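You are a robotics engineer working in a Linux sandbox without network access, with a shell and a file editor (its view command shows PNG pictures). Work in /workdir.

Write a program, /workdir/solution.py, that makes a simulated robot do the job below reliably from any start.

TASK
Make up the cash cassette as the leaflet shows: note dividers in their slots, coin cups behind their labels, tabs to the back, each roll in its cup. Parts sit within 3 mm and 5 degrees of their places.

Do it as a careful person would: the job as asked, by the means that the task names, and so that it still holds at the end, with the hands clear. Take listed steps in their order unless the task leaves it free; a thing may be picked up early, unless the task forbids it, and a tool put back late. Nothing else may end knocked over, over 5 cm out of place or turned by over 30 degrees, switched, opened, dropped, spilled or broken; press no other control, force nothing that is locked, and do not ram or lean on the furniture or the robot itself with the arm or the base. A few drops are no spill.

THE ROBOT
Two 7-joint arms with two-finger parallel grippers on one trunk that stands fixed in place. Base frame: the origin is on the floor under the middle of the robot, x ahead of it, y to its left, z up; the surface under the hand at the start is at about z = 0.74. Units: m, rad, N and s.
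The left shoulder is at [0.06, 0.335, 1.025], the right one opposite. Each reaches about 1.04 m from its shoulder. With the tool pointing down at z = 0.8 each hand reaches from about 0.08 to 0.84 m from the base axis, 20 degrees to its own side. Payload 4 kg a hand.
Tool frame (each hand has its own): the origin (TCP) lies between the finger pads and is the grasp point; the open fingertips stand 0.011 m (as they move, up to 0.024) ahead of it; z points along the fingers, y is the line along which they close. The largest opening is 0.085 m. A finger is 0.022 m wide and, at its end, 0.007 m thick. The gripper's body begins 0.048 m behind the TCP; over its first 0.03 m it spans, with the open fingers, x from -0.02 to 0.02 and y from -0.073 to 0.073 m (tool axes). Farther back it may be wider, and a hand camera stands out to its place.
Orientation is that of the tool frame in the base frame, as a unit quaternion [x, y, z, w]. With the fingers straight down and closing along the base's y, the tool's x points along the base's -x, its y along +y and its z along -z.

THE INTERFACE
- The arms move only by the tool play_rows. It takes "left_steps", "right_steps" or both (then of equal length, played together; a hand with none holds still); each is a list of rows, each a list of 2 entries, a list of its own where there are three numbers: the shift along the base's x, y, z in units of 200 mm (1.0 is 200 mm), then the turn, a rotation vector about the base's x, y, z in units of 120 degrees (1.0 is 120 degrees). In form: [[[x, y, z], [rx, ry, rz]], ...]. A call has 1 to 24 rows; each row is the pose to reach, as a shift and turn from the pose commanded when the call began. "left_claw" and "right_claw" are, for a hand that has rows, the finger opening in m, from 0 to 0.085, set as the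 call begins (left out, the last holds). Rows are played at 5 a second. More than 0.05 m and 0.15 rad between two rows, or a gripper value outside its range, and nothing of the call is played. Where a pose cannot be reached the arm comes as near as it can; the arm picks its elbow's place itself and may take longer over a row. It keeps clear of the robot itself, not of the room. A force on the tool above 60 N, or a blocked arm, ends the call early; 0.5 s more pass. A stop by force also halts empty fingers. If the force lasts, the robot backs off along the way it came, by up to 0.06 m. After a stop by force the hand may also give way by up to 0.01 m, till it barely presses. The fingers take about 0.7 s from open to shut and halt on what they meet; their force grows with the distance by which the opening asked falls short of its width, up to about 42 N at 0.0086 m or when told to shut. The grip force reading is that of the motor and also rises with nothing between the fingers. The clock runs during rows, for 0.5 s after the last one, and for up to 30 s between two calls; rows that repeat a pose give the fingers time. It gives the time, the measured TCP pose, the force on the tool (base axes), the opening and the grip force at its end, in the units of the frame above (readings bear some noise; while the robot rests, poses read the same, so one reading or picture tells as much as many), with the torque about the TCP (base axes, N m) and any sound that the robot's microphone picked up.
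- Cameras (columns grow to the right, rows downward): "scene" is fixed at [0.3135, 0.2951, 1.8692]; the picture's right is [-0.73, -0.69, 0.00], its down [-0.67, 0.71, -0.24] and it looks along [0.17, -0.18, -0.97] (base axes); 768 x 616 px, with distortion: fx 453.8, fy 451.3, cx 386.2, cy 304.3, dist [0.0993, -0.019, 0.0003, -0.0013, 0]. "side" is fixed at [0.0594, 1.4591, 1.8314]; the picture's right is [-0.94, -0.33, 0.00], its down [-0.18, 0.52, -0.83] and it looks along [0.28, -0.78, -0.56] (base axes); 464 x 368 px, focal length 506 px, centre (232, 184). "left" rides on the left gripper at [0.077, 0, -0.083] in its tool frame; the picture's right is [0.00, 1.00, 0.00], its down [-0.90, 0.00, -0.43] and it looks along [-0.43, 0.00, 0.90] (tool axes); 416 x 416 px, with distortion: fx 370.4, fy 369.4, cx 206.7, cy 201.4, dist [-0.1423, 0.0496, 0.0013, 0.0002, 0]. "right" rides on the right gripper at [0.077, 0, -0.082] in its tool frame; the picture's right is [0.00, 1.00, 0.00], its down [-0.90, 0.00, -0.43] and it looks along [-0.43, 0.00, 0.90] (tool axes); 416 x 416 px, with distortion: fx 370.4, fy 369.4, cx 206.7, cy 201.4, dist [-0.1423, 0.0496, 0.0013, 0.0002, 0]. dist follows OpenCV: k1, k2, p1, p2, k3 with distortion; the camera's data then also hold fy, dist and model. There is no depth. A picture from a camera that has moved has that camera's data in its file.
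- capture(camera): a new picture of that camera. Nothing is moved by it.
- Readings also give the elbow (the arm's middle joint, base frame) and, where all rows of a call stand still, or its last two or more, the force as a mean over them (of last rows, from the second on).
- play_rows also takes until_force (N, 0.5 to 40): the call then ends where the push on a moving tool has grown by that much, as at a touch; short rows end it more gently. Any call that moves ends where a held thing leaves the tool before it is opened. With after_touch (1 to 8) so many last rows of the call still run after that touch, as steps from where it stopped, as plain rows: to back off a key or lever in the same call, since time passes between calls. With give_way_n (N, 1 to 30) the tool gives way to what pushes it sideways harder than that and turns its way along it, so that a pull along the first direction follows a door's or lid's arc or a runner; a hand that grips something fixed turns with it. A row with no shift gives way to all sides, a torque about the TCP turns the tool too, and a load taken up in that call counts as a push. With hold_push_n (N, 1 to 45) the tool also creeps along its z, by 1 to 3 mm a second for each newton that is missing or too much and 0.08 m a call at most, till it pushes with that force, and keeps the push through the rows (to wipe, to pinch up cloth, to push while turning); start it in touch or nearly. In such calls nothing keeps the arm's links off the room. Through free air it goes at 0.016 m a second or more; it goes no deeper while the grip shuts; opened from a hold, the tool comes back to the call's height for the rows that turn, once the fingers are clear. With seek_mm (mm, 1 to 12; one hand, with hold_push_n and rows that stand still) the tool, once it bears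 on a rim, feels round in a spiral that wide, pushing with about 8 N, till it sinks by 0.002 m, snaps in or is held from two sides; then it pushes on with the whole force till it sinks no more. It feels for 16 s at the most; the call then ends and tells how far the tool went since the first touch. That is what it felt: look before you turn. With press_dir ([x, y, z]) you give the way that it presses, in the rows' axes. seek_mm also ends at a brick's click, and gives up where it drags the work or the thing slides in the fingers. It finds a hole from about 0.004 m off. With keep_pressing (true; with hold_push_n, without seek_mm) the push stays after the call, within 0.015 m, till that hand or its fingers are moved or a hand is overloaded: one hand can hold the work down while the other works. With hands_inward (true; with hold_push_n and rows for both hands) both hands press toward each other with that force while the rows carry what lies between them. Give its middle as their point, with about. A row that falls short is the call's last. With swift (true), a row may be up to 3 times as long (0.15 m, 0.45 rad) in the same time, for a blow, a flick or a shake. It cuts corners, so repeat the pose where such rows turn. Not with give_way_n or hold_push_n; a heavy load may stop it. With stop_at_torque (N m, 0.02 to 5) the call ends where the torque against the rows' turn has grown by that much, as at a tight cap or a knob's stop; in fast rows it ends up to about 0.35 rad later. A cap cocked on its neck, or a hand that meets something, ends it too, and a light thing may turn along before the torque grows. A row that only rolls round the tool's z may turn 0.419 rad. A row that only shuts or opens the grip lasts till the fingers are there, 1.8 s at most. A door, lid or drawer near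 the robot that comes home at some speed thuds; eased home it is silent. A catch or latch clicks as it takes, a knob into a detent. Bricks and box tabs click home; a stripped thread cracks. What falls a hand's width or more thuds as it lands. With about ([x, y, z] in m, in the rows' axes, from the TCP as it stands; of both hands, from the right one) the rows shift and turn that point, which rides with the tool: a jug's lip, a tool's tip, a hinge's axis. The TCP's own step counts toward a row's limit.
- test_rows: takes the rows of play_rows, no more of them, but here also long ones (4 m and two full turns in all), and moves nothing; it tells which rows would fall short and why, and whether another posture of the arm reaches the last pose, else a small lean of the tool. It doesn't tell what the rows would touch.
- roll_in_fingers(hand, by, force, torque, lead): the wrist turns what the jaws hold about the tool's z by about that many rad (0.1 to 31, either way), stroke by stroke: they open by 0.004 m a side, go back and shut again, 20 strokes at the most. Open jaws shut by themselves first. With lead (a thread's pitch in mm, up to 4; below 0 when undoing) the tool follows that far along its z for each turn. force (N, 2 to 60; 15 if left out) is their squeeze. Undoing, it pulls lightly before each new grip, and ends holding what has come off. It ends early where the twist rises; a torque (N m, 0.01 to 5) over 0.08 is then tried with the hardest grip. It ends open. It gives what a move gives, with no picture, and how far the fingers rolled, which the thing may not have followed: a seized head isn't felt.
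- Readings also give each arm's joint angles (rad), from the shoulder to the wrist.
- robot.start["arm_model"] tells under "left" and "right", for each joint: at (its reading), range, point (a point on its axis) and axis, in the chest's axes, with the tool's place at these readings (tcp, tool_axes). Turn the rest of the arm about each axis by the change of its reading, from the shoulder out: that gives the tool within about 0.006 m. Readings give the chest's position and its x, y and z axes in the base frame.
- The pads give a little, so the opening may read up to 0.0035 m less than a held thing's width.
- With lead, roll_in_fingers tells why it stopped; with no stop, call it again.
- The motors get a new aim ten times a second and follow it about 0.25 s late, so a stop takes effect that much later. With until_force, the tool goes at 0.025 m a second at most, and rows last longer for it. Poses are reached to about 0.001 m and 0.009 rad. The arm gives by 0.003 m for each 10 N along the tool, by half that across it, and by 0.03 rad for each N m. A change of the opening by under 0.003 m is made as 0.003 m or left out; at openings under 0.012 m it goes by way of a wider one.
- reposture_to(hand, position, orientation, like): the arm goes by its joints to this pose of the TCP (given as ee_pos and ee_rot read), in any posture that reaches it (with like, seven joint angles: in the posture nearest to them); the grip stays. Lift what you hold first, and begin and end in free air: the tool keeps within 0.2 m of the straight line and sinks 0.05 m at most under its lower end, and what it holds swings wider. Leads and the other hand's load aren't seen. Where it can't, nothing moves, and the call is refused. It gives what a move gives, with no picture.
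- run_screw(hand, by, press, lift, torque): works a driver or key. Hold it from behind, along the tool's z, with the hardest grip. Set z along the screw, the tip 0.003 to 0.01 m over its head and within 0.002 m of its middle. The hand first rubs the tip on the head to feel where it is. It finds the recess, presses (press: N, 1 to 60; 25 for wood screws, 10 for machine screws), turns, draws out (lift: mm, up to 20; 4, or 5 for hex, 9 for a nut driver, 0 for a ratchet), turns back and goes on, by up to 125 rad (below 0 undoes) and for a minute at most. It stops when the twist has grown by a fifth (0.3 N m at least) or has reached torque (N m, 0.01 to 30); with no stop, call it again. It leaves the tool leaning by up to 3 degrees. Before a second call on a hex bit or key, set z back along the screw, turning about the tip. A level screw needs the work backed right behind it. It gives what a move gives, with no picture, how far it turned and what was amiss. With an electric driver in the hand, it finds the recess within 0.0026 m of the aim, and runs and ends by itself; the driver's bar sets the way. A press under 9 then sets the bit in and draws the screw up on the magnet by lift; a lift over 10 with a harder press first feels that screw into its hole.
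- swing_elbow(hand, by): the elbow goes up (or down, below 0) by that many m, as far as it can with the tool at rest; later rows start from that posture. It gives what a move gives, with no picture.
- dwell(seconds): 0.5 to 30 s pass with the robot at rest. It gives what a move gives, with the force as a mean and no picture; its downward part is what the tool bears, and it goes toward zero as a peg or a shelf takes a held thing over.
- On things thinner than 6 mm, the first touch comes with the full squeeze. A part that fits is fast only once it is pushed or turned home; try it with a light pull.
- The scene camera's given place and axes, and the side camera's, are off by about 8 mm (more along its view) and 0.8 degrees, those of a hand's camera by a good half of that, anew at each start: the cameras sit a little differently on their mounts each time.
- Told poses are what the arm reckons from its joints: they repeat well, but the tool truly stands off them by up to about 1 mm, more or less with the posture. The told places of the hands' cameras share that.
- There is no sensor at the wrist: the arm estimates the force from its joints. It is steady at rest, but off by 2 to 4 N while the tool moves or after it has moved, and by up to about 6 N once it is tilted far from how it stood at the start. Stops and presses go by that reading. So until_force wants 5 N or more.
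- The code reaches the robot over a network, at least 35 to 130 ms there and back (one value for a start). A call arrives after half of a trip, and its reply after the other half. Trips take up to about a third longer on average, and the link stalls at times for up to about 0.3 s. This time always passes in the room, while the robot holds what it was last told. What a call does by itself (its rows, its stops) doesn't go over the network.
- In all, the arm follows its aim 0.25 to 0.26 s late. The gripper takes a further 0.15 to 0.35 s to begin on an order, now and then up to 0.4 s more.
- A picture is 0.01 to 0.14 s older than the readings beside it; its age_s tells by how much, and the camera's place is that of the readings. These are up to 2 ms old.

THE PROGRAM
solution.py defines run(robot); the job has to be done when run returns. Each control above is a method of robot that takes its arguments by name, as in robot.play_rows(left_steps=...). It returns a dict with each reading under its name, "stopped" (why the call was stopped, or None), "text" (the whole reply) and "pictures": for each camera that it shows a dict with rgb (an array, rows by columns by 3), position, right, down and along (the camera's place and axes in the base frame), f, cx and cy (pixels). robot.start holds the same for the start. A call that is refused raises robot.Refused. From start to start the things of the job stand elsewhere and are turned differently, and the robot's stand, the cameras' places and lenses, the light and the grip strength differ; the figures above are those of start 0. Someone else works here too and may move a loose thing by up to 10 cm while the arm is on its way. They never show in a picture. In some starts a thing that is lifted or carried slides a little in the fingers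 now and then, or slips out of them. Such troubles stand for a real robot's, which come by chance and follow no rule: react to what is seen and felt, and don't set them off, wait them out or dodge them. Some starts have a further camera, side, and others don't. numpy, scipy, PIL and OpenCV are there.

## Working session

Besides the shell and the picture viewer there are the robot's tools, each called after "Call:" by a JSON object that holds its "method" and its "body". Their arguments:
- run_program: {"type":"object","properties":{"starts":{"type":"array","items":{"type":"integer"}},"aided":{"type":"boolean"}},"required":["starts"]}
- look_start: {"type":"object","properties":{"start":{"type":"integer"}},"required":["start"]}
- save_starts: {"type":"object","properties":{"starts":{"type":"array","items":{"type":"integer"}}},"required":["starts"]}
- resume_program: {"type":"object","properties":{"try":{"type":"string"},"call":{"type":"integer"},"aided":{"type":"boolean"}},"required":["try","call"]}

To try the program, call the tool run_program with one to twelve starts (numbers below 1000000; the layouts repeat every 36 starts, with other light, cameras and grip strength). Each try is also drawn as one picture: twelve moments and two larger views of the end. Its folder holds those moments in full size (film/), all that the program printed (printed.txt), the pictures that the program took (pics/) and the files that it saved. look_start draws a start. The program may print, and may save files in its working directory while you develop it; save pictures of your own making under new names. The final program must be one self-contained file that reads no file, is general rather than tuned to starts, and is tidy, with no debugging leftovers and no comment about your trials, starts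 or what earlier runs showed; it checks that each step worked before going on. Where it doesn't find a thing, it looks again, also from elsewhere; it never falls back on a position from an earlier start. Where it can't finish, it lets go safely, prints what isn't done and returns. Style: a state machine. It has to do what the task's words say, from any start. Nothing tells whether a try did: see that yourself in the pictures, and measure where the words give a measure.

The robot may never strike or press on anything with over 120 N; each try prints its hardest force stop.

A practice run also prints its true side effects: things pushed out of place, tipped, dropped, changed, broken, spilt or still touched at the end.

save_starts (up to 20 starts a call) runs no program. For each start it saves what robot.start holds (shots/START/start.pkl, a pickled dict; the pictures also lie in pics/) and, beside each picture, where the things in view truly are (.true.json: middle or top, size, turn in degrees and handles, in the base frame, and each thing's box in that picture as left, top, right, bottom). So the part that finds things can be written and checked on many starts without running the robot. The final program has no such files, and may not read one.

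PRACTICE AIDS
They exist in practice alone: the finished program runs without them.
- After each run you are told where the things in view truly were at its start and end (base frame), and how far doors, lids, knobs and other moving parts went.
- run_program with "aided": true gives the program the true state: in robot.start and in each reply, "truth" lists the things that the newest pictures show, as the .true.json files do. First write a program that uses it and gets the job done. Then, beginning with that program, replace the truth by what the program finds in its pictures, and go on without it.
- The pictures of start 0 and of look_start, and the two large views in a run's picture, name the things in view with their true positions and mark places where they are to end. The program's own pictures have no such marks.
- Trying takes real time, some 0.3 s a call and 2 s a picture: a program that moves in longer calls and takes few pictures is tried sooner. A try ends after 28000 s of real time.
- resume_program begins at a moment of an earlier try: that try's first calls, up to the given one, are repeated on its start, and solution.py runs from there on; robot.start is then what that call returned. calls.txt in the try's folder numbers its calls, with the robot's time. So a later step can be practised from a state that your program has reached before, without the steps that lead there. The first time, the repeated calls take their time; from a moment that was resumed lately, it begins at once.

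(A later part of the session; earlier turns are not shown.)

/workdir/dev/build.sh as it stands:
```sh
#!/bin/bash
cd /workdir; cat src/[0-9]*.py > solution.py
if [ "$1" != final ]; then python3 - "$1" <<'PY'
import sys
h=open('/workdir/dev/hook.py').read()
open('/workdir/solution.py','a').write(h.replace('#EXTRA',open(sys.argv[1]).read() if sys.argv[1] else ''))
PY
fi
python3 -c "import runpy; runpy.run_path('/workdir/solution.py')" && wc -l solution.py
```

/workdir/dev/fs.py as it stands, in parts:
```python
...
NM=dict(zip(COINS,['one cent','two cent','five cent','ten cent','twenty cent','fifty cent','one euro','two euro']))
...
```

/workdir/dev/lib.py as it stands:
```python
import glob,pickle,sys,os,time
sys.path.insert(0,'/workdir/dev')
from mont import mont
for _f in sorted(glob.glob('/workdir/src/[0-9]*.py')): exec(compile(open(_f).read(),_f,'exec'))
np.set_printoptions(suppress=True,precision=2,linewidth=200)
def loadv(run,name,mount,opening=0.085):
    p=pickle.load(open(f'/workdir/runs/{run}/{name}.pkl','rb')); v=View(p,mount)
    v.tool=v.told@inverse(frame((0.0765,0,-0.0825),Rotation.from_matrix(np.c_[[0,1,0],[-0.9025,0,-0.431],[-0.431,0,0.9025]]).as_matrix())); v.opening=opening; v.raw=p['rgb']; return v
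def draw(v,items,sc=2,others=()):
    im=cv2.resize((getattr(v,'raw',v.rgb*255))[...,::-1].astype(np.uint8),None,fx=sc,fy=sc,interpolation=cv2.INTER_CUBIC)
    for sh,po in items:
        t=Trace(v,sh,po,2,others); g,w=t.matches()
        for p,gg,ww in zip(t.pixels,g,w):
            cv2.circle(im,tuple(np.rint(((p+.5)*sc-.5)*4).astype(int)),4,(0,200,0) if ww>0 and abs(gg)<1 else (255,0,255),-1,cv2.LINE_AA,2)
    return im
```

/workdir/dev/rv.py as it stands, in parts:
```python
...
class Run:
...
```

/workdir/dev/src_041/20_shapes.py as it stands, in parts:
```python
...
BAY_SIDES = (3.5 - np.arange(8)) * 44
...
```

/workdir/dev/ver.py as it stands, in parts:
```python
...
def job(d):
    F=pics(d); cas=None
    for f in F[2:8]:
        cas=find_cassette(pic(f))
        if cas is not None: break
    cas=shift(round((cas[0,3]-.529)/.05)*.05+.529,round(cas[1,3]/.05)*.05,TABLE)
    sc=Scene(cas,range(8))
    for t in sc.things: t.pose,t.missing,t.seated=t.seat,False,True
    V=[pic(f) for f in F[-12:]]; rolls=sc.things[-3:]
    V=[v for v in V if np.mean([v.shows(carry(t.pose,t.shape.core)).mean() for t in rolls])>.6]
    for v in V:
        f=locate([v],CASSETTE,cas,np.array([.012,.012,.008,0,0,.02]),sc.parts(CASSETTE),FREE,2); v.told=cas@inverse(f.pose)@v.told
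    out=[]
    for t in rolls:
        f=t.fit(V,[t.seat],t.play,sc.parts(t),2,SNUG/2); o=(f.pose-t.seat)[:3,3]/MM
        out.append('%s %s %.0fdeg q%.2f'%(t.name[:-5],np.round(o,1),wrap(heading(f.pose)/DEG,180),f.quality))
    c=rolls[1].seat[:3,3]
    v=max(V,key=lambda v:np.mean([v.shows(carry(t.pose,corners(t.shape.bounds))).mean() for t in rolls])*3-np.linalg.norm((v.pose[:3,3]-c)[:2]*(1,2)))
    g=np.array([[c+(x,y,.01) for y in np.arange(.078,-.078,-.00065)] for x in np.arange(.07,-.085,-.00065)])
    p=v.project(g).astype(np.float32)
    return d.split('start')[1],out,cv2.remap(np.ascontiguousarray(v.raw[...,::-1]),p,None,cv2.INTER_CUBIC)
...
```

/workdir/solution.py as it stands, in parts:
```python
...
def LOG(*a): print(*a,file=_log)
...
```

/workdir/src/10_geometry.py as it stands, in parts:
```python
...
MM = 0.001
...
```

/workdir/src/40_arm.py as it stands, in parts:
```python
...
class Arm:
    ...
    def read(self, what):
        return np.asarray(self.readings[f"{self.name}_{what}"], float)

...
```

```bash
cd /workdir && grep -v "anchor\|fingers\|^      \|   fit v" runs/042_start1027/log.txt | awk '/^5 CT CUP try 1/{p=1} p' | grep -v "20 ct cup MISSING" | cut -c1-170 | head -90
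```

```text
5 CT CUP try 1 #213 t526
 find>PLAN #216 cpu0.3 
 plan>GRASP #216 cpu0.1 l w2 tip[  0 -19  13] z[ 0.  0. -1.] cost0.4
 grasp>CARRY #220 cpu0.2 
 carry>ALIGN #222 cpu0.1 F[ 0.1 -1.   0.3] w2.9
 align>LOWER #229 cpu2.2 
 lower>CHECK #232 cpu0.0 F[ 0.2 -0.9  0.1] w13.0
 check>CHOOSE #234 cpu0.9 off 0.1 mm 0.2 deg
10 CT CUP try 1 #234 t567
 find>PLAN #237 cpu0.3 
 plan>GRASP #237 cpu0.1 l w2 tip[  0 -19  13] z[ 0.  0. -1.] cost0.4
 grasp>CARRY #241 cpu0.2 
   DROP
 carry>SET_DOWN #246 cpu0.0 F[-0.7 -2.1  0.3] w0.0
 set_down>CHOOSE #248 cpu0.0 
10 CT CUP try 2 #248 t593
   BLIND 10 ct cup 0
   survey v90 10 ct cup stray [-92. 219.  27.] up[-0. -0.  1.] q0.99 err[-0.7  0.1  0.2]
 hunt>PLAN #254 cpu43.5 
 plan>GRASP #254 cpu0.6 l w2 tip[54  0 29] z[ 0.  0. -1.] cost1.0
 grasp>CARRY #258 cpu0.3 
 carry>ALIGN #260 cpu0.0 F[-0.3 -2.3 -0.4] w2.9
 align>LOWER #267 cpu2.2 
 lower>CHECK #270 cpu0.0 F[ 0.1 -0.9  0.4] w13.0
 check>CHOOSE #272 cpu0.9 off 0.6 mm 0.4 deg
   survey v100 right note divider seated q0.97 err[-0.9  1.4  0.5]
   survey v103 left note divider seated q0.96 err[0.4 0.4 0.3]
   survey v106 5 ct cup seated q0.98 err[ 0.4  0.9 -0.2]
 review>CHOOSE #291 cpu11.0 
20 CT CUP try 1 #291 t699
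 find>PLAN #293 cpu0.3 
 plan>GRASP #293 cpu0.1 l w2 tip[  0 -19  13] z[ 0.  0. -1.] cost0.4
 grasp>CARRY #297 cpu0.2 
   DROP
 carry>SET_DOWN #302 cpu0.1 F[ 0.9 -1.4 -0.2] w0.0
 set_down>CHOOSE #304 cpu0.0 
20 CT CUP try 2 #304 t731
   BLIND 20 ct cup 2
   reposture left
   reposture left
   WEAK CASSETTE v174 q0.00 s0.00 [-0.2  0.9  0.   0.   0.  -0. ]
   reposture left
   WEAK CASSETTE v180 q0.00 s0.00 [-0.2  0.9  0.   0.   0.  -0. ]
   WEAK CASSETTE v183 q0.00 s0.00 [-0.2  0.9  0.   0.   0.  -0. ]
   WEAK CASSETTE v186 q0.00 s0.00 [-0.2  0.9  0.   0.   0.  -0. ]
   WEAK CASSETTE v189 q0.00 s0.00 [-0.2  0.9  0.   0.   0.  -0. ]
   WEAK CASSETTE v192 q0.00 s0.00 [-0.2  0.9  0.   0.   0.  -0. ]
   WEAK CASSETTE v195 q0.00 s0.00 [-0.2  0.9  0.   0.   0.  -0. ]
 hunt>CHOOSE #497 cpu52.5 
20 CT CUP try 8 #497 t1076
   reposture left
   reposture left
   reposture left
   WEAK CASSETTE v261 q0.00 s0.00 [-0.1  0.7  0.   0.   0.  -0. ]
   WEAK CASSETTE v267 q0.00 s0.00 [-0.1  0.7  0.   0.   0.  -0. ]
   WEAK CASSETTE v270 q0.00 s0.00 [-0.1  0.7  0.   0.   0.  -0. ]
   WEAK CASSETTE v273 q0.00 s0.00 [-0.1  0.7  0.   0.   0.  -0. ]
   WEAK CASSETTE v276 q0.00 s0.00 [-0.1  0.7  0.   0.   0.  -0. ]
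   reposture left
   WEAK CASSETTE v279 q0.00 s0.00 [-0.1  0.7  0.   0.   0.  -0. ]
   WEAK CASSETTE v282 q0.00 s0.00 [-0.1  0.7  0.   0.   0.  -0. ]
 hunt>CHOOSE #691 cpu54.2 
50 CT CUP try 1 #691 t1431
 find>PLAN #693 cpu0.2 
 plan>GRASP #693 cpu0.1 l w2 tip[ 0 19 13] z[ 0.  0. -1.] cost0.4
 grasp>CARRY #697 cpu0.2 
   DROP
 carry>SET_DOWN #702 cpu0.1 F[-0.9 -1.9  1.2] w0.0
 set_down>CHOOSE #704 cpu0.0 
50 CT CUP try 2 #704 t1456
   BLIND 50 ct cup 0
   survey v287 50 ct cup stray [  4. 221.  27.] up[-0. -0.  1.] q0.96 err[ 0.3 -0.   0. ]
   survey v287 2 euro cup stray [ 76. 255.  27.] up[ 0. -0.  1.] q0.90 err[-0.  -0.3  0. ]
   survey v290 50 ct cup stray [  4. 221.  27.] up[-0. -0.  1.] q0.98 err[0.1 0.1 0. ]
 hunt>PLAN #716 cpu150.9 
 plan>GRASP #716 cpu0.4 l w2 tip[ 0 19 13] z[ 0.  0. -1.] cost0.5
 grasp>CARRY #720 cpu0.3 
 carry>ALIGN #722 cpu0.1 F[-0.5 -0.9 -0.8] w2.9
   #726 STOP stopped in row 8 (left hand): the force on the tool changed by as much as was asked; the commanded pose now lies on the row's line, as far along as the tool 
   feel stop: off [ 0.7 -0.7 35.4] F [-1.6 -1.9 -0.5] w 2.9
   #729 STOP stopped in row 6 (left hand): the force on the tool changed by as much as was asked; the commanded pose now lies on the row's line, as far along as the tool 
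   feel stop: off [ 0.1 -0.2 35.5] F [-0.3 -1.1  1.4] w 2.9
   #733 STOP stopped in row 7 (left hand): the force on the tool changed by as much as was asked; the commanded pose now lies on the row's line, as far along as the tool 
   feel stop: off [ 0.4 -0.9 34.5] F [-1.1 -1.7  0.1] w 2.9
   #736 STOP stopped in row 6 (left hand): the force on the tool changed by as much as was asked; the commanded pose now lies on the row's line, as far along as the tool 
   feel stop: off [ 0.1  0.3 34.9] F [ 0.  -1.8  1.4] w 2.9
 align>LOWER #736 cpu5.2 
   #737 STOP stopped in row 5 (left hand): the force on the tool changed by as much as was asked; the commanded pose now lies on the row's line, as far along as the tool 
   feel stop: off [-0.1  0.3 63.4] F [ 0.  -1.6  1.4] w 2.9
 lower>ALIGN #738 cpu0.0 F[-0.3 -1.6  1.2] w2.9
```

```bash
cd /workdir && grep -v "anchor\|fingers\|^      " runs/042_start1013/log.txt | awk '/^20 CT ROLL try 1/{p=1} p' | grep -v "   fit v" | cut -c1-150 | head -50
```

```text
20 CT ROLL try 1 #895 t1855
 find>PLAN #898 cpu0.2 
 plan>GRASP #898 cpu0.2 r w23 tip[ 0  0 -9] z[ 0.  0. -1.] cost5.6
 grasp>CARRY #902 cpu0.1 
   DROP
 carry>SET_DOWN #908 cpu0.2 F[-0.6  1.6 -0.1] w0.0 TWISTED [ 0.6  0.6 -0.1  1.6  0.1  0.9 -0.7]
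 set_down>CHOOSE #910 cpu0.0 
20 CT ROLL try 2 #910 t1888
   BLIND 20 ct roll 0
   survey v381 20 ct roll seated q0.81 err[ 0.9 -1.6 -0.2]
 hunt>CHOOSE #916 cpu17.4 
   #919 STOP stopped in row 8 (right hand): the force on the tool changed by as much as was asked; the commanded pose now lies on the row's line, as f
   feel stop: off [-0.2  1.   9.8] F [-1.6  0.5  0.8] w 0.0
 drag>CHECK #923 cpu0.0 stroke[4.6 0.1 0. ] bear
 check>CHOOSE #926 cpu0.8 off 0.0 mm 1.6 deg
   survey v386 right note divider seated q0.88 err[ 1.6 -1.8 -1. ]
   survey v389 left note divider seated q0.79 err[ 0.6 -0.9 -0.4]
   survey v392 1 ct cup seated q0.89 err[ 0.2 -1.3  0.1]
   survey v395 2 euro cup seated q0.93 err[ 0.7 -1.9 -1.2]
 review>CHOOSE #951 cpu22.7 
50 CT ROLL try 1 #951 t1978
 find>PLAN #953 cpu0.1 
 plan>GRASP #953 cpu0.2 r w25 tip[  0   0 -10] z[ 0.  0. -1.] cost4.9
 grasp>CARRY #957 cpu0.1 
 carry>ALIGN #960 cpu0.2 F[-0.3  1.7 -3.2] w24.5 TWISTED [ 0.4  0.7 -0.3  1.7  0.2  0.8 -0.8]
 align>LOWER #967 cpu1.8 
 lower>CHECK #970 cpu0.0 F[-2.6  2.3 -0.7] w33.6
 check>CHOOSE #972 cpu0.8 off 0.0 mm 1.1 deg
1 EURO ROLL try 1 #972 t2020
 find>PLAN #975 cpu0.1 
 plan>GRASP #975 cpu0.2 r w24 tip[ 0  0 -7] z[ 0.  0. -1.] cost6.1
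 grasp>CARRY #979 cpu0.1 
 carry>ALIGN #982 cpu0.2 F[-1.1  0.9 -2.1] w23.5 TWISTED [ 0.3  0.6 -0.3  1.8  0.2  0.7 -0.7]
 align>LOWER #989 cpu4.4 
 lower>CHECK #992 cpu0.0 F[-1.1  1.4 -1. ] w32.4
 check>CHOOSE #994 cpu0.7 off 0.0 mm 0.2 deg
2 EURO ROLL try 1 #994 t2063
   survey v414 2 euro roll stray [-120. -254.   23.] up[-0. -0.  1.] q0.85 
   survey v414 2 euro cup stray [ -70. -143.   30.] up[ 0.   0.8 -0.6] q0.48 err[ 2.   9.5 -4.2]
 hunt>PLAN #1001 cpu46.3 
 plan>CHOOSE #1001 cpu0.0 
2 EURO CUP try 3 #1001 t2076
   survey v417 2 euro cup seated q0.97 err[ 0.7 -2.2 -1.5]
   survey v417 20 ct cup stray [-71. -21.  34.] up[-0. -0.  1.] q0.73 err[-1.1 -0.7 -0.8]
 hunt>CHOOSE #1007 cpu42.2 
20 CT CUP try 2 #1007 t2113
   survey v420 20 ct cup seated q0.94 err[ 0.2 -1.3 -0.4]
 hunt>CHOOSE #1013 cpu9.2 
2 EURO ROLL try 2 #1013 t2150
   survey v423 2 euro roll stray [-119. -254.   24.] up[-0.  0.  1.] q0.80 
```

```bash
cd /workdir && dev/build.sh final && cp -r src dev/src_043 && cp solution.py dev/solution_final.py && grep -c "LOG\|open(\|pickle\|truth\|imwrite" solution.py; md5sum solution.py; tail -5 solution.py
```

```text
2384 solution.py
0
06215d5dd7ed7b50fa761c066f63fe5d  solution.py
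        return State.DONE


def run(robot):
    Job(robot).run()
```

Call:
{"method": "run_program", "body": {"starts": [156,157,158,159,160,161,162,163,164,165,166,167]}}

```text
start 156: the program ran to its end; ended at 1308 s after 611 calls; force stops 0; side effects: none; picture: runs/043_start156/film.png
truly, at the start (base frame, m): note divider middle [0.765, -0.223, 0.769], turned -97.0 degrees; note divider middle [0.796, -0.227, 0.769], turned -97.0 degrees; note divider middle [0.828, -0.231, 0.769], turned -97.0 degrees; one cent cup middle [0.652, 0.401, 0.767], turned -99.0 degrees; two cent cup middle [0.486, 0.588, 0.767], turned -120.0 degrees; five cent cup middle [0.512, 0.472, 0.767], turned -99.0 degrees; ten cent cup middle [0.493, 0.337, 0.767], turned -81.0 degrees; twenty cent cup middle [0.71, 0.475, 0.767], turned -83.0 degrees; fifty cent cup middle [0.646, 0.575, 0.767], turned -109.0 degrees; one euro cup middle [0.485, 0.402, 0.767], turned -89.0 degrees; two euro cup middle [0.665, 0.333, 0.767], turned -94.0 degrees; one cent roll middle [0.462, -0.292, 0.758], turned -86.0 degrees; two cent roll middle [0.578, -0.331, 0.76], turned -86.0 degrees; five cent roll middle [0.566, -0.183, 0.761], turned -86.0 degrees; ten cent roll middle [0.458, -0.241, 0.76], turned -86.0 degrees; twenty cent roll middle [0.574, -0.282, 0.761], turned -86.0 degrees
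truly, at the end (base frame, m): note divider middle [0.647, 0.013, 0.771], turned -180.0 degrees; note divider middle [0.646, 0.101, 0.771], turned -180.0 degrees; note divider middle [0.646, 0.189, 0.771], turned -180.0 degrees; one cent cup middle [0.508, 0.255, 0.774], turned -90.0 degrees; two cent cup middle [0.508, 0.21, 0.774], turned -90.0 degrees; five cent cup middle [0.508, 0.167, 0.774], turned -90.0 degrees; ten cent cup middle [0.507, 0.122, 0.774], turned -90.0 degrees; twenty cent cup middle [0.508, 0.078, 0.774], turned -90.0 degrees; fifty cent cup middle [0.509, 0.034, 0.774], turned -90.0 degrees; one euro cup middle [0.508, -0.009, 0.774], turned -90.0 degrees; two euro cup middle [0.508, -0.054, 0.774], turned -90.0 degrees; one cent roll middle [0.507, 0.256, 0.759], turned 90.0 degrees; two cent roll middle [0.509, 0.21, 0.761], turned -89.0 degrees; five cent roll middle [0.507, 0.166, 0.762], turned -90.0 degrees; ten cent roll middle [0.507, 0.123, 0.761], turned -90.0 degrees; twenty cent roll middle [0.506, 0.078, 0.762], turned -89.0 degrees
The cassette is made up.

start 157: the program ran to its end; ended at 1059 s after 496 calls; force stops 0; side effects: none; picture: runs/043_start157/film.png
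truly, at the start (base frame, m): note divider middle [0.785, -0.287, 0.769], turned -113.0 degrees; note divider middle [0.814, -0.3, 0.769], turned -113.0 degrees; note divider middle [0.844, -0.312, 0.769], turned -113.0 degrees; one cent cup middle [0.683, 0.308, 0.767], turned -87.0 degrees; two cent cup middle [0.519, 0.435, 0.767], turned -90.0 degrees; five cent cup middle [0.542, 0.363, 0.767], turned -89.0 degrees; ten cent cup middle [0.547, 0.236, 0.767], turned -85.0 degrees; twenty cent cup middle [0.68, 0.372, 0.767], turned -87.0 degrees; fifty cent cup middle [0.667, 0.452, 0.767], turned -106.0 degrees; one euro cup middle [0.527, 0.301, 0.767], turned -91.0 degrees; two euro cup middle [0.739, 0.231, 0.767], turned -88.0 degrees; one cent roll middle [0.526, -0.332, 0.758], turned -88.0 degrees; two cent roll middle [0.64, -0.377, 0.76], turned -88.0 degrees; five cent roll middle [0.635, -0.228, 0.761], turned -88.0 degrees; ten cent roll middle [0.525, -0.281, 0.76], turned -88.0 degrees; twenty cent roll middle [0.638, -0.328, 0.761], turned -88.0 degrees
truly, at the end (base frame, m): note divider middle [0.697, -0.088, 0.771], turned 180.0 degrees; note divider middle [0.697, 0.0, 0.771], turned -180.0 degrees; note divider middle [0.697, 0.088, 0.771], turned -180.0 degrees; one cent cup middle [0.558, 0.154, 0.774], turned -90.0 degrees; two cent cup middle [0.558, 0.11, 0.774], turned -90.0 degrees; five cent cup middle [0.559, 0.067, 0.774], turned -90.0 degrees; ten cent cup middle [0.558, 0.022, 0.774], turned -90.0 degrees; twenty cent cup middle [0.558, -0.022, 0.774], turned -90.0 degrees; fifty cent cup middle [0.558, -0.066, 0.774], turned -90.0 degrees; one euro cup middle [0.558, -0.11, 0.774], turned -90.0 degrees; two euro cup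 middle [0.558, -0.154, 0.774], turned -90.0 degrees; one cent roll middle [0.558, 0.154, 0.759], turned -90.0 degrees; two cent roll middle [0.558, 0.113, 0.761], turned -90.0 degrees; five cent roll middle [0.558, 0.066, 0.762], turned -92.0 degrees; ten cent roll middle [0.558, 0.02, 0.761], turned -90.0 degrees; twenty cent roll middle [0.558, -0.022, 0.762], turned -88.0 degrees
The cassette is made up.

start 158: the program ran to its end; ended at 1178 s after 536 calls; force stops 0; side effects: none; picture: runs/043_start158/film.png
truly, at the start (base frame, m): note divider middle [0.696, -0.327, 0.769], turned -59.0 degrees; note divider middle [0.723, -0.31, 0.769], turned -59.0 degrees; note divider middle [0.751, -0.294, 0.769], turned -59.0 degrees; one cent cup middle [0.589, 0.298, 0.767], turned -90.0 degrees; two cent cup middle [0.412, 0.461, 0.767], turned -73.0 degrees; five cent cup middle [0.438, 0.374, 0.767], turned -86.0 degrees; ten cent cup middle [0.42, 0.235, 0.767], turned -88.0 degrees; twenty cent cup middle [0.615, 0.373, 0.767], turned -82.0 degrees; fifty cent cup middle [0.602, 0.478, 0.767], turned 63.0 degrees; one euro cup middle [0.421, 0.31, 0.767], turned -89.0 degrees; two euro cup middle [0.57, 0.223, 0.767], turned -90.0 degrees; one cent roll middle [0.415, -0.354, 0.758], turned -90.0 degrees; two cent roll middle [0.527, -0.402, 0.76], turned -90.0 degrees; five cent roll middle [0.526, -0.252, 0.761], turned -90.0 degrees; ten cent roll middle [0.415, -0.303, 0.76], turned -90.0 degrees; twenty cent roll middle [0.527, -0.352, 0.761], turned -90.0 degrees
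truly, at the end (base frame, m): note divider middle [0.596, -0.088, 0.771], turned 0.0 degrees; note divider middle [0.596, 0.0, 0.771], turned 0.0 degrees; note divider middle [0.596, 0.088, 0.771], turned 0.0 degrees; one cent cup middle [0.458, 0.154, 0.774], turned -90.0 degrees; two cent cup middle [0.458, 0.11, 0.774], turned -90.0 degrees; five cent cup middle [0.458, 0.066, 0.774], turned -90.0 degrees; ten cent cup middle [0.458, 0.022, 0.774], turned -90.0 degrees; twenty cent cup middle [0.459, -0.022, 0.774], turned -90.0 degrees; fifty cent cup middle [0.458, -0.066, 0.774], turned -90.0 degrees; one euro cup middle [0.458, -0.11, 0.774], turned -90.0 degrees; two euro cup middle [0.458, -0.154, 0.774], turned -90.0 degrees; one cent roll middle [0.458, 0.154, 0.759], turned -90.0 degrees; two cent roll middle [0.458, 0.11, 0.761], turned -90.0 degrees; five cent roll middle [0.458, 0.065, 0.762], turned -89.0 degrees; ten cent roll middle [0.458, 0.02, 0.761], turned -90.0 degrees; twenty cent roll middle [0.458, -0.021, 0.762], turned -90.0 degrees
The cassette is made up.

start 159: the program ran to its end; ended at 1280 s after 561 calls; force stops 0; side effects: none; picture: runs/043_start159/film.png
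truly, at the start (base frame, m): note divider middle [0.712, -0.312, 0.769], turned -91.0 degrees; note divider middle [0.744, -0.313, 0.769], turned -91.0 degrees; note divider middle [0.776, -0.314, 0.769], turned -91.0 degrees; one cent cup middle [0.63, 0.307, 0.767], turned -97.0 degrees; two cent cup middle [0.467, 0.45, 0.767], turned -70.0 degrees; five cent cup middle [0.469, 0.367, 0.767], turned -86.0 degrees; ten cent cup middle [0.501, 0.228, 0.767], turned -90.0 degrees; twenty cent cup middle [0.63, 0.372, 0.767], turned -87.0 degrees; fifty cent cup middle [0.61, 0.45, 0.767], turned -67.0 degrees; one euro cup middle [0.467, 0.294, 0.767], turned -84.0 degrees; two euro cup middle [0.668, 0.235, 0.767], turned -98.0 degrees; one cent roll middle [0.467, -0.38, 0.758], turned -98.0 degrees; two cent roll middle [0.571, -0.444, 0.76], turned -98.0 degrees; five cent roll middle [0.592, -0.296, 0.761], turned -98.0 degrees; ten cent roll middle [0.474, -0.329, 0.76], turned -98.0 degrees; twenty cent roll middle [0.578, -0.395, 0.761], turned -98.0 degrees
truly, at the end (base frame, m): note divider middle [0.647, -0.087, 0.771], turned -180.0 degrees; note divider middle [0.647, 0.001, 0.771], turned -180.0 degrees; note divider middle [0.646, 0.088, 0.771], turned -180.0 degrees; one cent cup middle [0.508, 0.154, 0.774], turned -90.0 degrees; two cent cup middle [0.508, 0.11, 0.774], turned -90.0 degrees; five cent cup middle [0.507, 0.066, 0.774], turned -90.0 degrees; ten cent cup middle [0.507, 0.022, 0.774], turned -90.0 degrees; twenty cent cup middle [0.508, -0.022, 0.774], turned -90.0 degrees; fifty cent cup middle [0.508, -0.066, 0.774], turned -90.0 degrees; one euro cup middle [0.508, -0.109, 0.774], turned -90.0 degrees; two euro cup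 middle [0.508, -0.153, 0.774], turned -90.0 degrees; one cent roll middle [0.508, 0.151, 0.759], turned -90.0 degrees; two cent roll middle [0.508, 0.11, 0.761], turned -90.0 degrees; five cent roll middle [0.507, 0.066, 0.762], turned -91.0 degrees; ten cent roll middle [0.508, 0.022, 0.761], turned -89.0 degrees; twenty cent roll middle [0.508, -0.022, 0.762], turned -88.0 degrees
The cassette is made up.

start 160: the program ran to its end; ended at 1138 s after 533 calls; force stops 0; side effects: none; picture: runs/043_start160/film.png
truly, at the start (base frame, m): note divider middle [0.71, -0.291, 0.769], turned -113.0 degrees; note divider middle [0.74, -0.303, 0.769], turned -113.0 degrees; note divider middle [0.769, -0.316, 0.769], turned -113.0 degrees; one cent cup middle [0.621, 0.299, 0.767], turned -81.0 degrees; two cent cup middle [0.463, 0.455, 0.767], turned -67.0 degrees; five cent cup middle [0.479, 0.373, 0.767], turned -88.0 degrees; ten cent cup middle [0.475, 0.238, 0.767], turned -94.0 degrees; twenty cent cup middle [0.718, 0.371, 0.767], turned -91.0 degrees; fifty cent cup middle [0.675, 0.463, 0.767], turned 91.0 degrees; one euro cup middle [0.485, 0.302, 0.767], turned -89.0 degrees; two euro cup middle [0.63, 0.232, 0.767], turned -93.0 degrees; one cent roll middle [0.473, -0.349, 0.758], turned -93.0 degrees; two cent roll middle [0.583, -0.403, 0.76], turned -93.0 degrees; five cent roll middle [0.59, -0.254, 0.761], turned -93.0 degrees; ten cent roll middle [0.476, -0.298, 0.76], turned -93.0 degrees; twenty cent roll middle [0.585, -0.354, 0.761], turned -93.0 degrees
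truly, at the end (base frame, m): note divider middle [0.647, -0.088, 0.771], turned 180.0 degrees; note divider middle [0.646, 0.0, 0.771], turned 180.0 degrees; note divider middle [0.646, 0.088, 0.771], turned 180.0 degrees; one cent cup middle [0.509, 0.154, 0.774], turned -90.0 degrees; two cent cup middle [0.508, 0.11, 0.774], turned -90.0 degrees; five cent cup middle [0.508, 0.066, 0.774], turned -90.0 degrees; ten cent cup middle [0.508, 0.022, 0.774], turned -90.0 degrees; twenty cent cup middle [0.508, -0.022, 0.774], turned -90.0 degrees; fifty cent cup middle [0.508, -0.066, 0.774], turned -90.0 degrees; one euro cup middle [0.508, -0.11, 0.774], turned -90.0 degrees; two euro cup middle [0.507, -0.154, 0.774], turned -90.0 degrees; one cent roll middle [0.508, 0.154, 0.759], turned -90.0 degrees; two cent roll middle [0.508, 0.112, 0.761], turned -90.0 degrees; five cent roll middle [0.507, 0.066, 0.762], turned -89.0 degrees; ten cent roll middle [0.508, 0.021, 0.761], turned -91.0 degrees; twenty cent roll middle [0.507, -0.021, 0.762], turned -89.0 degrees
The cassette is made up.

start 161: the program ran to its end; ended at 1013 s after 478 calls; force stops 0; side effects: none; picture: runs/043_start161/film.png
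truly, at the start (base frame, m): note divider middle [0.81, -0.292, 0.769], turned -115.0 degrees; note divider middle [0.839, -0.306, 0.769], turned -115.0 degrees; note divider middle [0.868, -0.319, 0.769], turned -115.0 degrees; one cent cup middle [0.718, 0.293, 0.767], turned -91.0 degrees; two cent cup middle [0.559, 0.463, 0.767], turned -106.0 degrees; five cent cup middle [0.589, 0.386, 0.767], turned -88.0 degrees; ten cent cup middle [0.56, 0.233, 0.767], turned -98.0 degrees; twenty cent cup middle [0.802, 0.358, 0.767], turned -90.0 degrees; fifty cent cup middle [0.708, 0.487, 0.767], turned -66.0 degrees; one euro cup middle [0.579, 0.306, 0.767], turned -89.0 degrees; two euro cup middle [0.744, 0.231, 0.767], turned -89.0 degrees; one cent roll middle [0.563, -0.375, 0.758], turned -85.0 degrees; two cent roll middle [0.678, -0.413, 0.76], turned -85.0 degrees; five cent roll middle [0.665, -0.264, 0.761], turned -85.0 degrees; ten cent roll middle [0.558, -0.324, 0.76], turned -85.0 degrees; twenty cent roll middle [0.674, -0.364, 0.761], turned -85.0 degrees
truly, at the end (base frame, m): note divider middle [0.746, -0.088, 0.771], turned 180.0 degrees; note divider middle [0.746, 0.001, 0.771], turned 180.0 degrees; note divider middle [0.746, 0.089, 0.771], turned -180.0 degrees; one cent cup middle [0.608, 0.154, 0.774], turned -90.0 degrees; two cent cup middle [0.608, 0.11, 0.774], turned -90.0 degrees; five cent cup middle [0.607, 0.067, 0.774], turned -90.0 degrees; ten cent cup middle [0.608, 0.022, 0.774], turned -90.0 degrees; twenty cent cup middle [0.608, -0.021, 0.774], turned -90.0 degrees; fifty cent cup middle [0.607, -0.066, 0.774], turned -90.0 degrees; one euro cup middle [0.608, -0.109, 0.774], turned -90.0 degrees; two euro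 cup middle [0.608, -0.154, 0.774], turned -90.0 degrees; one cent roll middle [0.607, 0.155, 0.759], turned -89.0 degrees; two cent roll middle [0.608, 0.108, 0.761], turned -90.0 degrees; five cent roll middle [0.606, 0.066, 0.762], turned -89.0 degrees; ten cent roll middle [0.608, 0.02, 0.761], turned -91.0 degrees; twenty cent roll middle [0.607, -0.023, 0.762], turned -90.0 degrees
The cassette is made up.

start 162: the program ran to its end; ended at 1224 s after 566 calls; force stops 0; side effects: none; picture: runs/043_start162/film.png
truly, at the start (base frame, m): note divider middle [0.737, -0.188, 0.769], turned -116.0 degrees; note divider middle [0.766, -0.202, 0.769], turned -116.0 degrees; note divider middle [0.795, -0.216, 0.769], turned -116.0 degrees; one cent cup middle [0.626, 0.41, 0.767], turned -88.0 degrees; two cent cup middle [0.484, 0.552, 0.767], turned -74.0 degrees; five cent cup middle [0.483, 0.477, 0.767], turned -90.0 degrees; ten cent cup middle [0.458, 0.33, 0.767], turned -96.0 degrees; twenty cent cup middle [0.643, 0.476, 0.767], turned -82.0 degrees; fifty cent cup middle [0.683, 0.582, 0.767], turned -56.0 degrees; one euro cup middle [0.468, 0.418, 0.767], turned -92.0 degrees; two euro cup middle [0.687, 0.338, 0.767], turned -78.0 degrees; one cent roll middle [0.473, -0.259, 0.758], turned -84.0 degrees; two cent roll middle [0.59, -0.296, 0.76], turned -84.0 degrees; five cent roll middle [0.575, -0.148, 0.761], turned -84.0 degrees; ten cent roll middle [0.468, -0.208, 0.76], turned -84.0 degrees; twenty cent roll middle [0.585, -0.247, 0.761], turned -84.0 degrees
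truly, at the end (base frame, m): note divider middle [0.646, 0.013, 0.771], turned -180.0 degrees; note divider middle [0.646, 0.1, 0.771], turned 180.0 degrees; note divider middle [0.646, 0.188, 0.771], turned -180.0 degrees; one cent cup middle [0.507, 0.254, 0.774], turned -90.0 degrees; two cent cup middle [0.508, 0.21, 0.774], turned -90.0 degrees; five cent cup middle [0.508, 0.166, 0.774], turned -90.0 degrees; ten cent cup middle [0.508, 0.122, 0.774], turned -90.0 degrees; twenty cent cup middle [0.508, 0.078, 0.774], turned -90.0 degrees; fifty cent cup middle [0.508, 0.035, 0.774], turned -90.0 degrees; one euro cup middle [0.508, -0.01, 0.774], turned -90.0 degrees; two euro cup middle [0.508, -0.053, 0.774], turned -90.0 degrees; one cent roll middle [0.507, 0.255, 0.759], turned 89.0 degrees; two cent roll middle [0.508, 0.21, 0.761], turned -89.0 degrees; five cent roll middle [0.508, 0.167, 0.762], turned -90.0 degrees; ten cent roll middle [0.508, 0.121, 0.761], turned -90.0 degrees; twenty cent roll middle [0.508, 0.077, 0.762], turned -89.0 degrees
The cassette is made up.

start 163: the program ran to its end; ended at 1073 s after 494 calls; force stops 0; side effects: none; picture: runs/043_start163/film.png
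truly, at the start (base frame, m): note divider middle [0.71, -0.405, 0.769], turned -113.0 degrees; note divider middle [0.74, -0.418, 0.769], turned -113.0 degrees; note divider middle [0.769, -0.43, 0.769], turned -113.0 degrees; one cent cup middle [0.616, 0.202, 0.767], turned -86.0 degrees; two cent cup middle [0.464, 0.357, 0.767], turned -91.0 degrees; five cent cup middle [0.47, 0.28, 0.767], turned -104.0 degrees; ten cent cup middle [0.482, 0.134, 0.767], turned -87.0 degrees; twenty cent cup middle [0.63, 0.272, 0.767], turned -87.0 degrees; fifty cent cup middle [0.679, 0.345, 0.767], turned -101.0 degrees; one euro cup middle [0.486, 0.203, 0.767], turned -94.0 degrees; two euro cup middle [0.643, 0.134, 0.767], turned -96.0 degrees; one cent roll middle [0.463, -0.485, 0.758], turned -93.0 degrees; two cent roll middle [0.572, -0.539, 0.76], turned -93.0 degrees; five cent roll middle [0.58, -0.39, 0.761], turned -93.0 degrees; ten cent roll middle [0.466, -0.434, 0.76], turned -93.0 degrees; twenty cent roll middle [0.575, -0.49, 0.761], turned -93.0 degrees
truly, at the end (base frame, m): note divider middle [0.647, -0.188, 0.771], turned -180.0 degrees; note divider middle [0.647, -0.1, 0.771], turned 180.0 degrees; note divider middle [0.647, -0.012, 0.771], turned 180.0 degrees; one cent cup middle [0.508, 0.054, 0.774], turned -90.0 degrees; two cent cup middle [0.508, 0.01, 0.774], turned -90.0 degrees; five cent cup middle [0.508, -0.034, 0.774], turned -90.0 degrees; ten cent cup middle [0.509, -0.078, 0.774], turned -90.0 degrees; twenty cent cup middle [0.508, -0.122, 0.774], turned -90.0 degrees; fifty cent cup middle [0.508, -0.166, 0.774], turned -90.0 degrees; one euro cup middle [0.508, -0.21, 0.774], turned -90.0 degrees; two euro cup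 middle [0.508, -0.254, 0.774], turned -90.0 degrees; one cent roll middle [0.507, 0.054, 0.759], turned -90.0 degrees; two cent roll middle [0.508, 0.01, 0.761], turned -90.0 degrees; five cent roll middle [0.507, -0.034, 0.762], turned -90.0 degrees; ten cent roll middle [0.508, -0.079, 0.761], turned -89.0 degrees; twenty cent roll middle [0.508, -0.122, 0.762], turned -89.0 degrees
The cassette is made up.

start 164: the program ran to its end; ended at 1074 s after 511 calls; force stops 0; side effects: none; picture: runs/043_start164/film.png
truly, at the start (base frame, m): note divider middle [0.756, -0.272, 0.769], turned -76.0 degrees; note divider middle [0.787, -0.264, 0.769], turned -76.0 degrees; note divider middle [0.818, -0.256, 0.769], turned -76.0 degrees; one cent cup middle [0.701, 0.357, 0.767], turned -92.0 degrees; two cent cup middle [0.475, 0.538, 0.767], turned -106.0 degrees; five cent cup middle [0.491, 0.439, 0.767], turned -99.0 degrees; ten cent cup middle [0.493, 0.281, 0.767], turned -90.0 degrees; twenty cent cup middle [0.645, 0.421, 0.767], turned -89.0 degrees; fifty cent cup middle [0.677, 0.506, 0.767], turned -96.0 degrees; one euro cup middle [0.562, 0.355, 0.767], turned -90.0 degrees; two euro cup middle [0.629, 0.284, 0.767], turned -97.0 degrees; one cent roll middle [0.475, -0.3, 0.758], turned -94.0 degrees; two cent roll middle [0.583, -0.357, 0.76], turned -94.0 degrees; five cent roll middle [0.594, -0.208, 0.761], turned -94.0 degrees; ten cent roll middle [0.479, -0.249, 0.76], turned -94.0 degrees; twenty cent roll middle [0.587, -0.307, 0.761], turned -94.0 degrees
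truly, at the end (base frame, m): note divider middle [0.646, -0.037, 0.771], turned -180.0 degrees; note divider middle [0.646, 0.05, 0.771], turned 0.0 degrees; note divider middle [0.646, 0.138, 0.771], turned 0.0 degrees; one cent cup middle [0.508, 0.204, 0.774], turned -90.0 degrees; two cent cup middle [0.507, 0.16, 0.774], turned -90.0 degrees; five cent cup middle [0.509, 0.117, 0.774], turned -90.0 degrees; ten cent cup middle [0.508, 0.072, 0.774], turned -90.0 degrees; twenty cent cup middle [0.508, 0.028, 0.774], turned -90.0 degrees; fifty cent cup middle [0.508, -0.016, 0.774], turned -90.0 degrees; one euro cup middle [0.509, -0.06, 0.774], turned -90.0 degrees; two euro cup middle [0.508, -0.104, 0.774], turned -90.0 degrees; one cent roll middle [0.509, 0.204, 0.759], turned -89.0 degrees; two cent roll middle [0.506, 0.161, 0.761], turned -90.0 degrees; five cent roll middle [0.508, 0.117, 0.762], turned -89.0 degrees; ten cent roll middle [0.508, 0.072, 0.761], turned -90.0 degrees; twenty cent roll middle [0.508, 0.028, 0.762], turned -92.0 degrees
The cassette is made up.

start 165: the program ran to its end; ended at 1111 s after 514 calls; force stops 0; side effects: none; picture: runs/043_start165/film.png
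truly, at the start (base frame, m): note divider middle [0.69, -0.427, 0.769], turned -68.0 degrees; note divider middle [0.72, -0.415, 0.769], turned -68.0 degrees; note divider middle [0.749, -0.403, 0.769], turned -68.0 degrees; one cent cup middle [0.666, 0.244, 0.767], turned -93.0 degrees; two cent cup middle [0.488, 0.433, 0.767], turned -122.0 degrees; five cent cup middle [0.479, 0.341, 0.767], turned 92.0 degrees; ten cent cup middle [0.454, 0.181, 0.767], turned -96.0 degrees; twenty cent cup middle [0.646, 0.324, 0.767], turned -88.0 degrees; fifty cent cup middle [0.655, 0.436, 0.767], turned -97.0 degrees; one euro cup middle [0.463, 0.282, 0.767], turned -90.0 degrees; two euro cup middle [0.644, 0.177, 0.767], turned -89.0 degrees; one cent roll middle [0.462, -0.415, 0.758], turned -85.0 degrees; two cent roll middle [0.578, -0.453, 0.76], turned -85.0 degrees; five cent roll middle [0.564, -0.304, 0.761], turned -85.0 degrees; ten cent roll middle [0.457, -0.363, 0.76], turned -85.0 degrees; twenty cent roll middle [0.573, -0.403, 0.761], turned -85.0 degrees
truly, at the end (base frame, m): note divider middle [0.647, -0.137, 0.771], turned 0.0 degrees; note divider middle [0.646, -0.05, 0.771], turned 0.0 degrees; note divider middle [0.646, 0.039, 0.771], turned 0.0 degrees; one cent cup middle [0.508, 0.104, 0.774], turned -90.0 degrees; two cent cup middle [0.508, 0.06, 0.774], turned -90.0 degrees; five cent cup middle [0.508, 0.016, 0.774], turned -90.0 degrees; ten cent cup middle [0.507, -0.028, 0.774], turned -90.0 degrees; twenty cent cup middle [0.507, -0.072, 0.774], turned -90.0 degrees; fifty cent cup middle [0.509, -0.116, 0.774], turned -90.0 degrees; one euro cup middle [0.508, -0.16, 0.774], turned -90.0 degrees; two euro cup middle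 [0.509, -0.204, 0.774], turned -90.0 degrees; one cent roll middle [0.509, 0.105, 0.759], turned -91.0 degrees; two cent roll middle [0.508, 0.061, 0.761], turned -90.0 degrees; five cent roll middle [0.509, 0.015, 0.762], turned -90.0 degrees; ten cent roll middle [0.509, -0.028, 0.761], turned -90.0 degrees; twenty cent roll middle [0.506, -0.071, 0.762], turned -90.0 degrees
The cassette is made up.

start 166: the program ran to its end; ended at 1169 s after 534 calls; force stops 0; side effects: none; picture: runs/043_start166/film.png
truly, at the start (base frame, m): note divider middle [0.883, -0.264, 0.769], turned -90.0 degrees; note divider middle [0.915, -0.264, 0.769], turned -90.0 degrees; note divider middle [0.947, -0.264, 0.769], turned -90.0 degrees; one cent cup middle [0.768, 0.351, 0.767], turned -96.0 degrees; two cent cup middle [0.557, 0.511, 0.767], turned -96.0 degrees; five cent cup middle [0.596, 0.436, 0.767], turned -84.0 degrees; ten cent cup middle [0.571, 0.282, 0.767], turned -103.0 degrees; twenty cent cup middle [0.794, 0.421, 0.767], turned -89.0 degrees; fifty cent cup middle [0.689, 0.535, 0.767], turned -118.0 degrees; one euro cup middle [0.578, 0.371, 0.767], turned -89.0 degrees; two euro cup middle [0.719, 0.282, 0.767], turned -97.0 degrees; one cent roll middle [0.577, -0.327, 0.758], turned -82.0 degrees; two cent roll middle [0.694, -0.36, 0.76], turned -82.0 degrees; five cent roll middle [0.675, -0.212, 0.761], turned -82.0 degrees; ten cent roll middle [0.57, -0.276, 0.76], turned -82.0 degrees; twenty cent roll middle [0.688, -0.311, 0.761], turned -82.0 degrees
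truly, at the end (base frame, m): note divider middle [0.747, -0.038, 0.771], turned -180.0 degrees; note divider middle [0.746, 0.05, 0.771], turned -180.0 degrees; note divider middle [0.746, 0.138, 0.771], turned -180.0 degrees; one cent cup middle [0.608, 0.204, 0.774], turned -90.0 degrees; two cent cup middle [0.609, 0.161, 0.774], turned -90.0 degrees; five cent cup middle [0.609, 0.116, 0.774], turned -90.0 degrees; ten cent cup middle [0.608, 0.072, 0.774], turned -90.0 degrees; twenty cent cup middle [0.608, 0.028, 0.774], turned -90.0 degrees; fifty cent cup middle [0.608, -0.015, 0.774], turned -90.0 degrees; one euro cup middle [0.608, -0.06, 0.774], turned -90.0 degrees; two euro cup middle [0.608, -0.104, 0.774], turned -90.0 degrees; one cent roll middle [0.607, 0.205, 0.759], turned -90.0 degrees; two cent roll middle [0.607, 0.162, 0.76], turned -89.0 degrees; five cent roll middle [0.609, 0.117, 0.762], turned -89.0 degrees; ten cent roll middle [0.608, 0.072, 0.761], turned -90.0 degrees; twenty cent roll middle [0.608, 0.027, 0.762], turned -91.0 degrees
The cassette is made up.

start 167: the program ran to its end; ended at 1376 s after 636 calls; force stops 0; side effects: none; picture: runs/043_start167/film.png
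truly, at the start (base frame, m): note divider middle [0.821, -0.348, 0.769], turned -79.0 degrees; note divider middle [0.852, -0.341, 0.769], turned -79.0 degrees; note divider middle [0.883, -0.335, 0.769], turned -79.0 degrees; one cent cup middle [0.728, 0.298, 0.767], turned -86.0 degrees; two cent cup middle [0.585, 0.474, 0.767], turned 62.0 degrees; five cent cup middle [0.596, 0.364, 0.767], turned -88.0 degrees; ten cent cup middle [0.593, 0.24, 0.767], turned -87.0 degrees; twenty cent cup middle [0.836, 0.373, 0.767], turned -91.0 degrees; fifty cent cup middle [0.729, 0.46, 0.767], turned -78.0 degrees; one euro cup middle [0.585, 0.302, 0.767], turned -89.0 degrees; two euro cup middle [0.73, 0.232, 0.767], turned -93.0 degrees; one cent roll middle [0.563, -0.372, 0.758], turned -88.0 degrees; two cent roll middle [0.677, -0.417, 0.76], turned -88.0 degrees; five cent roll middle [0.671, -0.267, 0.761], turned -88.0 degrees; ten cent roll middle [0.561, -0.321, 0.76], turned -88.0 degrees; twenty cent roll middle [0.675, -0.367, 0.761], turned -88.0 degrees
truly, at the end (base frame, m): note divider middle [0.747, -0.087, 0.771], turned 0.0 degrees; note divider middle [0.747, 0.001, 0.771], turned 0.0 degrees; note divider middle [0.746, 0.089, 0.771], turned 0.0 degrees; one cent cup middle [0.608, 0.154, 0.774], turned -90.0 degrees; two cent cup middle [0.608, 0.11, 0.774], turned -90.0 degrees; five cent cup middle [0.608, 0.066, 0.774], turned -90.0 degrees; ten cent cup middle [0.609, 0.022, 0.774], turned -90.0 degrees; twenty cent cup middle [0.608, -0.022, 0.774], turned -90.0 degrees; fifty cent cup middle [0.608, -0.066, 0.774], turned -90.0 degrees; one euro cup middle [0.607, -0.11, 0.774], turned -90.0 degrees; two euro cup middle [0.608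, -0.154, 0.774], turned -90.0 degrees; one cent roll middle [0.608, 0.154, 0.759], turned -90.0 degrees; two cent roll middle [0.607, 0.111, 0.761], turned -89.0 degrees; five cent roll middle [0.608, 0.067, 0.762], turned -91.0 degrees; ten cent roll middle [0.607, 0.023, 0.761], turned -90.0 degrees; twenty cent roll middle [0.607, -0.022, 0.762], turned -88.0 degrees
The cassette is made up.
```

```bash
cd /workdir/dev && cat > t4.py <<'E'
from fs import *
O=[]
for run in sorted(glob.glob('../runs/0*')):
    n=run.split('/')[-1]
    if int(n[:3])<14 or not os.path.exists(run+'/data.pkl'): continue
    try: R=Run(n)
    except Exception: continue
    if not R.d['views'] or not R.d['views'][1]['truth'] or 'made up' not in open(run+'/printed.txt').read(): continue
    last={}
    for k in sorted(R.d['views'])[-14:]:
        for t in R.d['views'][k]['truth'] or []: last[t['name']]=t
    cx,cy=round((R.cas[0,3]-.529)/.05)*.05+.529,round(R.cas[1,3]/.05)*.05
    for i,c in enumerate(NM.values()):
        r,u=last.get(c+' roll'),last.get(c+' cup')
        if r and u: O.append((n,i,*((np.array(r['centre'])-u['centre'])/MM),(r['centre'][1]-cy)/MM-BAY_SIDES[i],r['centre']))
print(len(O),O[0][-1])
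for i in range(8):
    a=np.array([o[2:6] for o in O if o[1]==i])
    if len(a): print(i,len(a),'dy',dict(zip(*[x.tolist() for x in np.unique(np.rint(a[:,1]).astype(int),return_counts=True)])),'dx',dict(zip(*[x.tolist() for x in np.unique(np.rint(a[:,0]).astype(int),return_counts=True)])),'>3: %d'%(np.hypot(a[:,0],a[:,1])>3.01).sum())
pickle.dump(O,open('/tmp/lat.pkl','wb'))
E
python3 t4.py; sed -i 's/rolls=sc.things\[-3:\]/rolls=sc.things[11:14] if len(sys.argv)>2 else sc.things[-3:]/' ver.py; OMP_NUM_THREADS=1 python3 ver.py 043 first
```

```text
470 [0.608, 0.154, 0.759]
0 94 dy {-687: 1, -678: 1, -670: 1, -668: 1, -667: 1, -663: 1, -661: 1, -659: 1, -657: 1, -656: 1, -654: 1, -650: 1, -648: 1, -644: 1, -639: 1, -637: 1, -633: 1, -632: 1, -3: 2, -2: 4, -1: 18, 0: 35, 1: 11, 2: 6} dx {-226: 1, -204: 1, -202: 1, -197: 1, -192: 1, -188: 1, -184: 1, -179: 1, -173: 1, -166: 1, -165: 1, -163: 1, -159: 1, -157: 1, -152: 1, -150: 1, -148: 1, -140: 1, -2: 3, -1: 19, 0: 38, 1: 14, 2: 1, 7: 1} >3: 20
1 94 dy {-909: 1, -897: 1, -895: 1, -894: 1, -891: 1, -888: 1, -886: 1, -884: 1, -882: 1, -879: 1, -873: 1, -867: 1, -866: 1, -864: 1, -863: 1, -858: 1, -854: 1, -813: 1, -2: 11, -1: 9, 0: 37, 1: 15, 2: 4} dx {-3: 1, -2: 3, -1: 20, 0: 33, 1: 16, 2: 2, 3: 1, 80: 1, 82: 1, 83: 1, 84: 1, 87: 1, 90: 2, 92: 2, 101: 1, 102: 1, 104: 1, 108: 1, 118: 1, 119: 2, 120: 1, 129: 1} >3: 19
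2 94 dy {-669: 1, -665: 1, -663: 1, -649: 1, -647: 1, -645: 2, -643: 1, -638: 1, -635: 1, -633: 1, -632: 2, -628: 2, -626: 1, -612: 1, -590: 1, -2: 1, -1: 11, 0: 33, 1: 25, 2: 6} dx {-2: 4, -1: 18, 0: 40, 1: 13, 2: 1, 73: 1, 75: 1, 77: 1, 84: 1, 85: 2, 87: 1, 90: 1, 93: 1, 94: 1, 95: 1, 97: 1, 103: 1, 111: 1, 112: 1, 113: 1, 123: 1, 138: 1} >3: 18
3 94 dy {-561: 1, -557: 2, -550: 1, -548: 3, -544: 1, -539: 1, -536: 1, -532: 1, -530: 1, -526: 1, -523: 1, -517: 1, -516: 1, -507: 1, -505: 1, -2: 3, -1: 16, 0: 40, 1: 13, 2: 4} dx {-32: 1, -27: 1, -24: 1, -21: 1, -18: 1, -14: 1, -6: 3, -3: 2, -2: 3, -1: 17, 0: 35, 1: 21, 2: 2, 3: 2, 6: 1, 8: 1, 15: 1} >3: 18
4 94 dy {-767: 1, -756: 1, -749: 1, -747: 1, -743: 1, -741: 1, -729: 2, -728: 1, -727: 1, -726: 1, -725: 1, -724: 1, -719: 1, -703: 1, -700: 1, -697: 1, -695: 1, -2: 1, -1: 22, 0: 40, 1: 13} dx {-162: 1, -149: 1, -133: 1, -131: 1, -98: 1, -94: 1, -91: 1, -90: 1, -88: 1, -77: 1, -73: 1, -59: 1, -58: 1, -54: 1, -53: 1, -52: 1, -44: 1, -43: 1, -2: 5, -1: 20, 0: 39, 1: 11, 3: 1} >3: 19
156 1 ct [-1.   1.7  0.8] -0deg q0.77 | 2 ct [ 1.4 -0.3  1.4] 1deg q0.73 | 5 ct [-0.7 -0.1  1.1] -0deg q0.67
157 1 ct [1.2 0.1 0.8] -0deg q0.73 | 2 ct [0.2 2.4 0.2] 0deg q0.75 | 5 ct [-0.2 -0.3  0.9] -2deg q0.76
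158 1 ct [-8.8 -3.2  0.7] -1deg q0.22 | 2 ct [ 1.3 -3.1  0.6] -2deg q0.55 | 5 ct [ 1.2  0.5 -1.1] -0deg q0.44
159 1 ct [ 0.2 -3.   0.2] -0deg q0.70 | 2 ct [-0.4  0.1  0.6] -0deg q0.77 | 5 ct [-0.6 -0.3  0.6] -1deg q0.85
160 1 ct [-0.3  0.3  0.2] -0deg q0.81 | 2 ct [-0.2  1.9  0.4] -0deg q0.75 | 5 ct [-0.6  0.5  0.7] 1deg q0.83
161 1 ct [-0.5  0.5  0.1] 1deg q0.85 | 2 ct [ 1.1 -2.4  0.8] -0deg q0.72 | 5 ct [-1.2 -0.4  0.9] 1deg q0.87
162 1 ct [0.3 0.4 0.3] -1deg q0.75 | 2 ct [ 0.9  0.4 -1.5] 1deg q0.65 | 5 ct [ 1.3  1.6 -0. ] 0deg q0.70
163 1 ct [-0.7  0.1  0.1] 0deg q0.83 | 2 ct [0.6 0.1 0.7] -0deg q0.86 | 5 ct [-0.2 -0.3  0.9] -0deg q0.83
164 1 ct [ 1.1 -0.1  0.1] 1deg q0.72 | 2 ct [-1.5  0.6  0.9] 0deg q0.76 | 5 ct [0.8 0.5 1. ] 1deg q0.82
165 1 ct [1.4 0.4 0.8] -1deg q0.82 | 2 ct [1.5 0.6 1. ] 0deg q0.83 | 5 ct [ 1.7 -0.8  1. ] 0deg q0.86
166 1 ct [-1.2  1.   0.6] 0deg q0.83 | 2 ct [-0.4  1.2  1.1] 1deg q0.79 | 5 ct [1.2 0.8 1.3] 1deg q0.84
167 1 ct [0.1 0.2 0.8] -0deg q0.65 | 2 ct [-0.4  0.6  0.7] 1deg q0.62 | 5 ct [0.3 0.  0.3] -1deg q0.63
```

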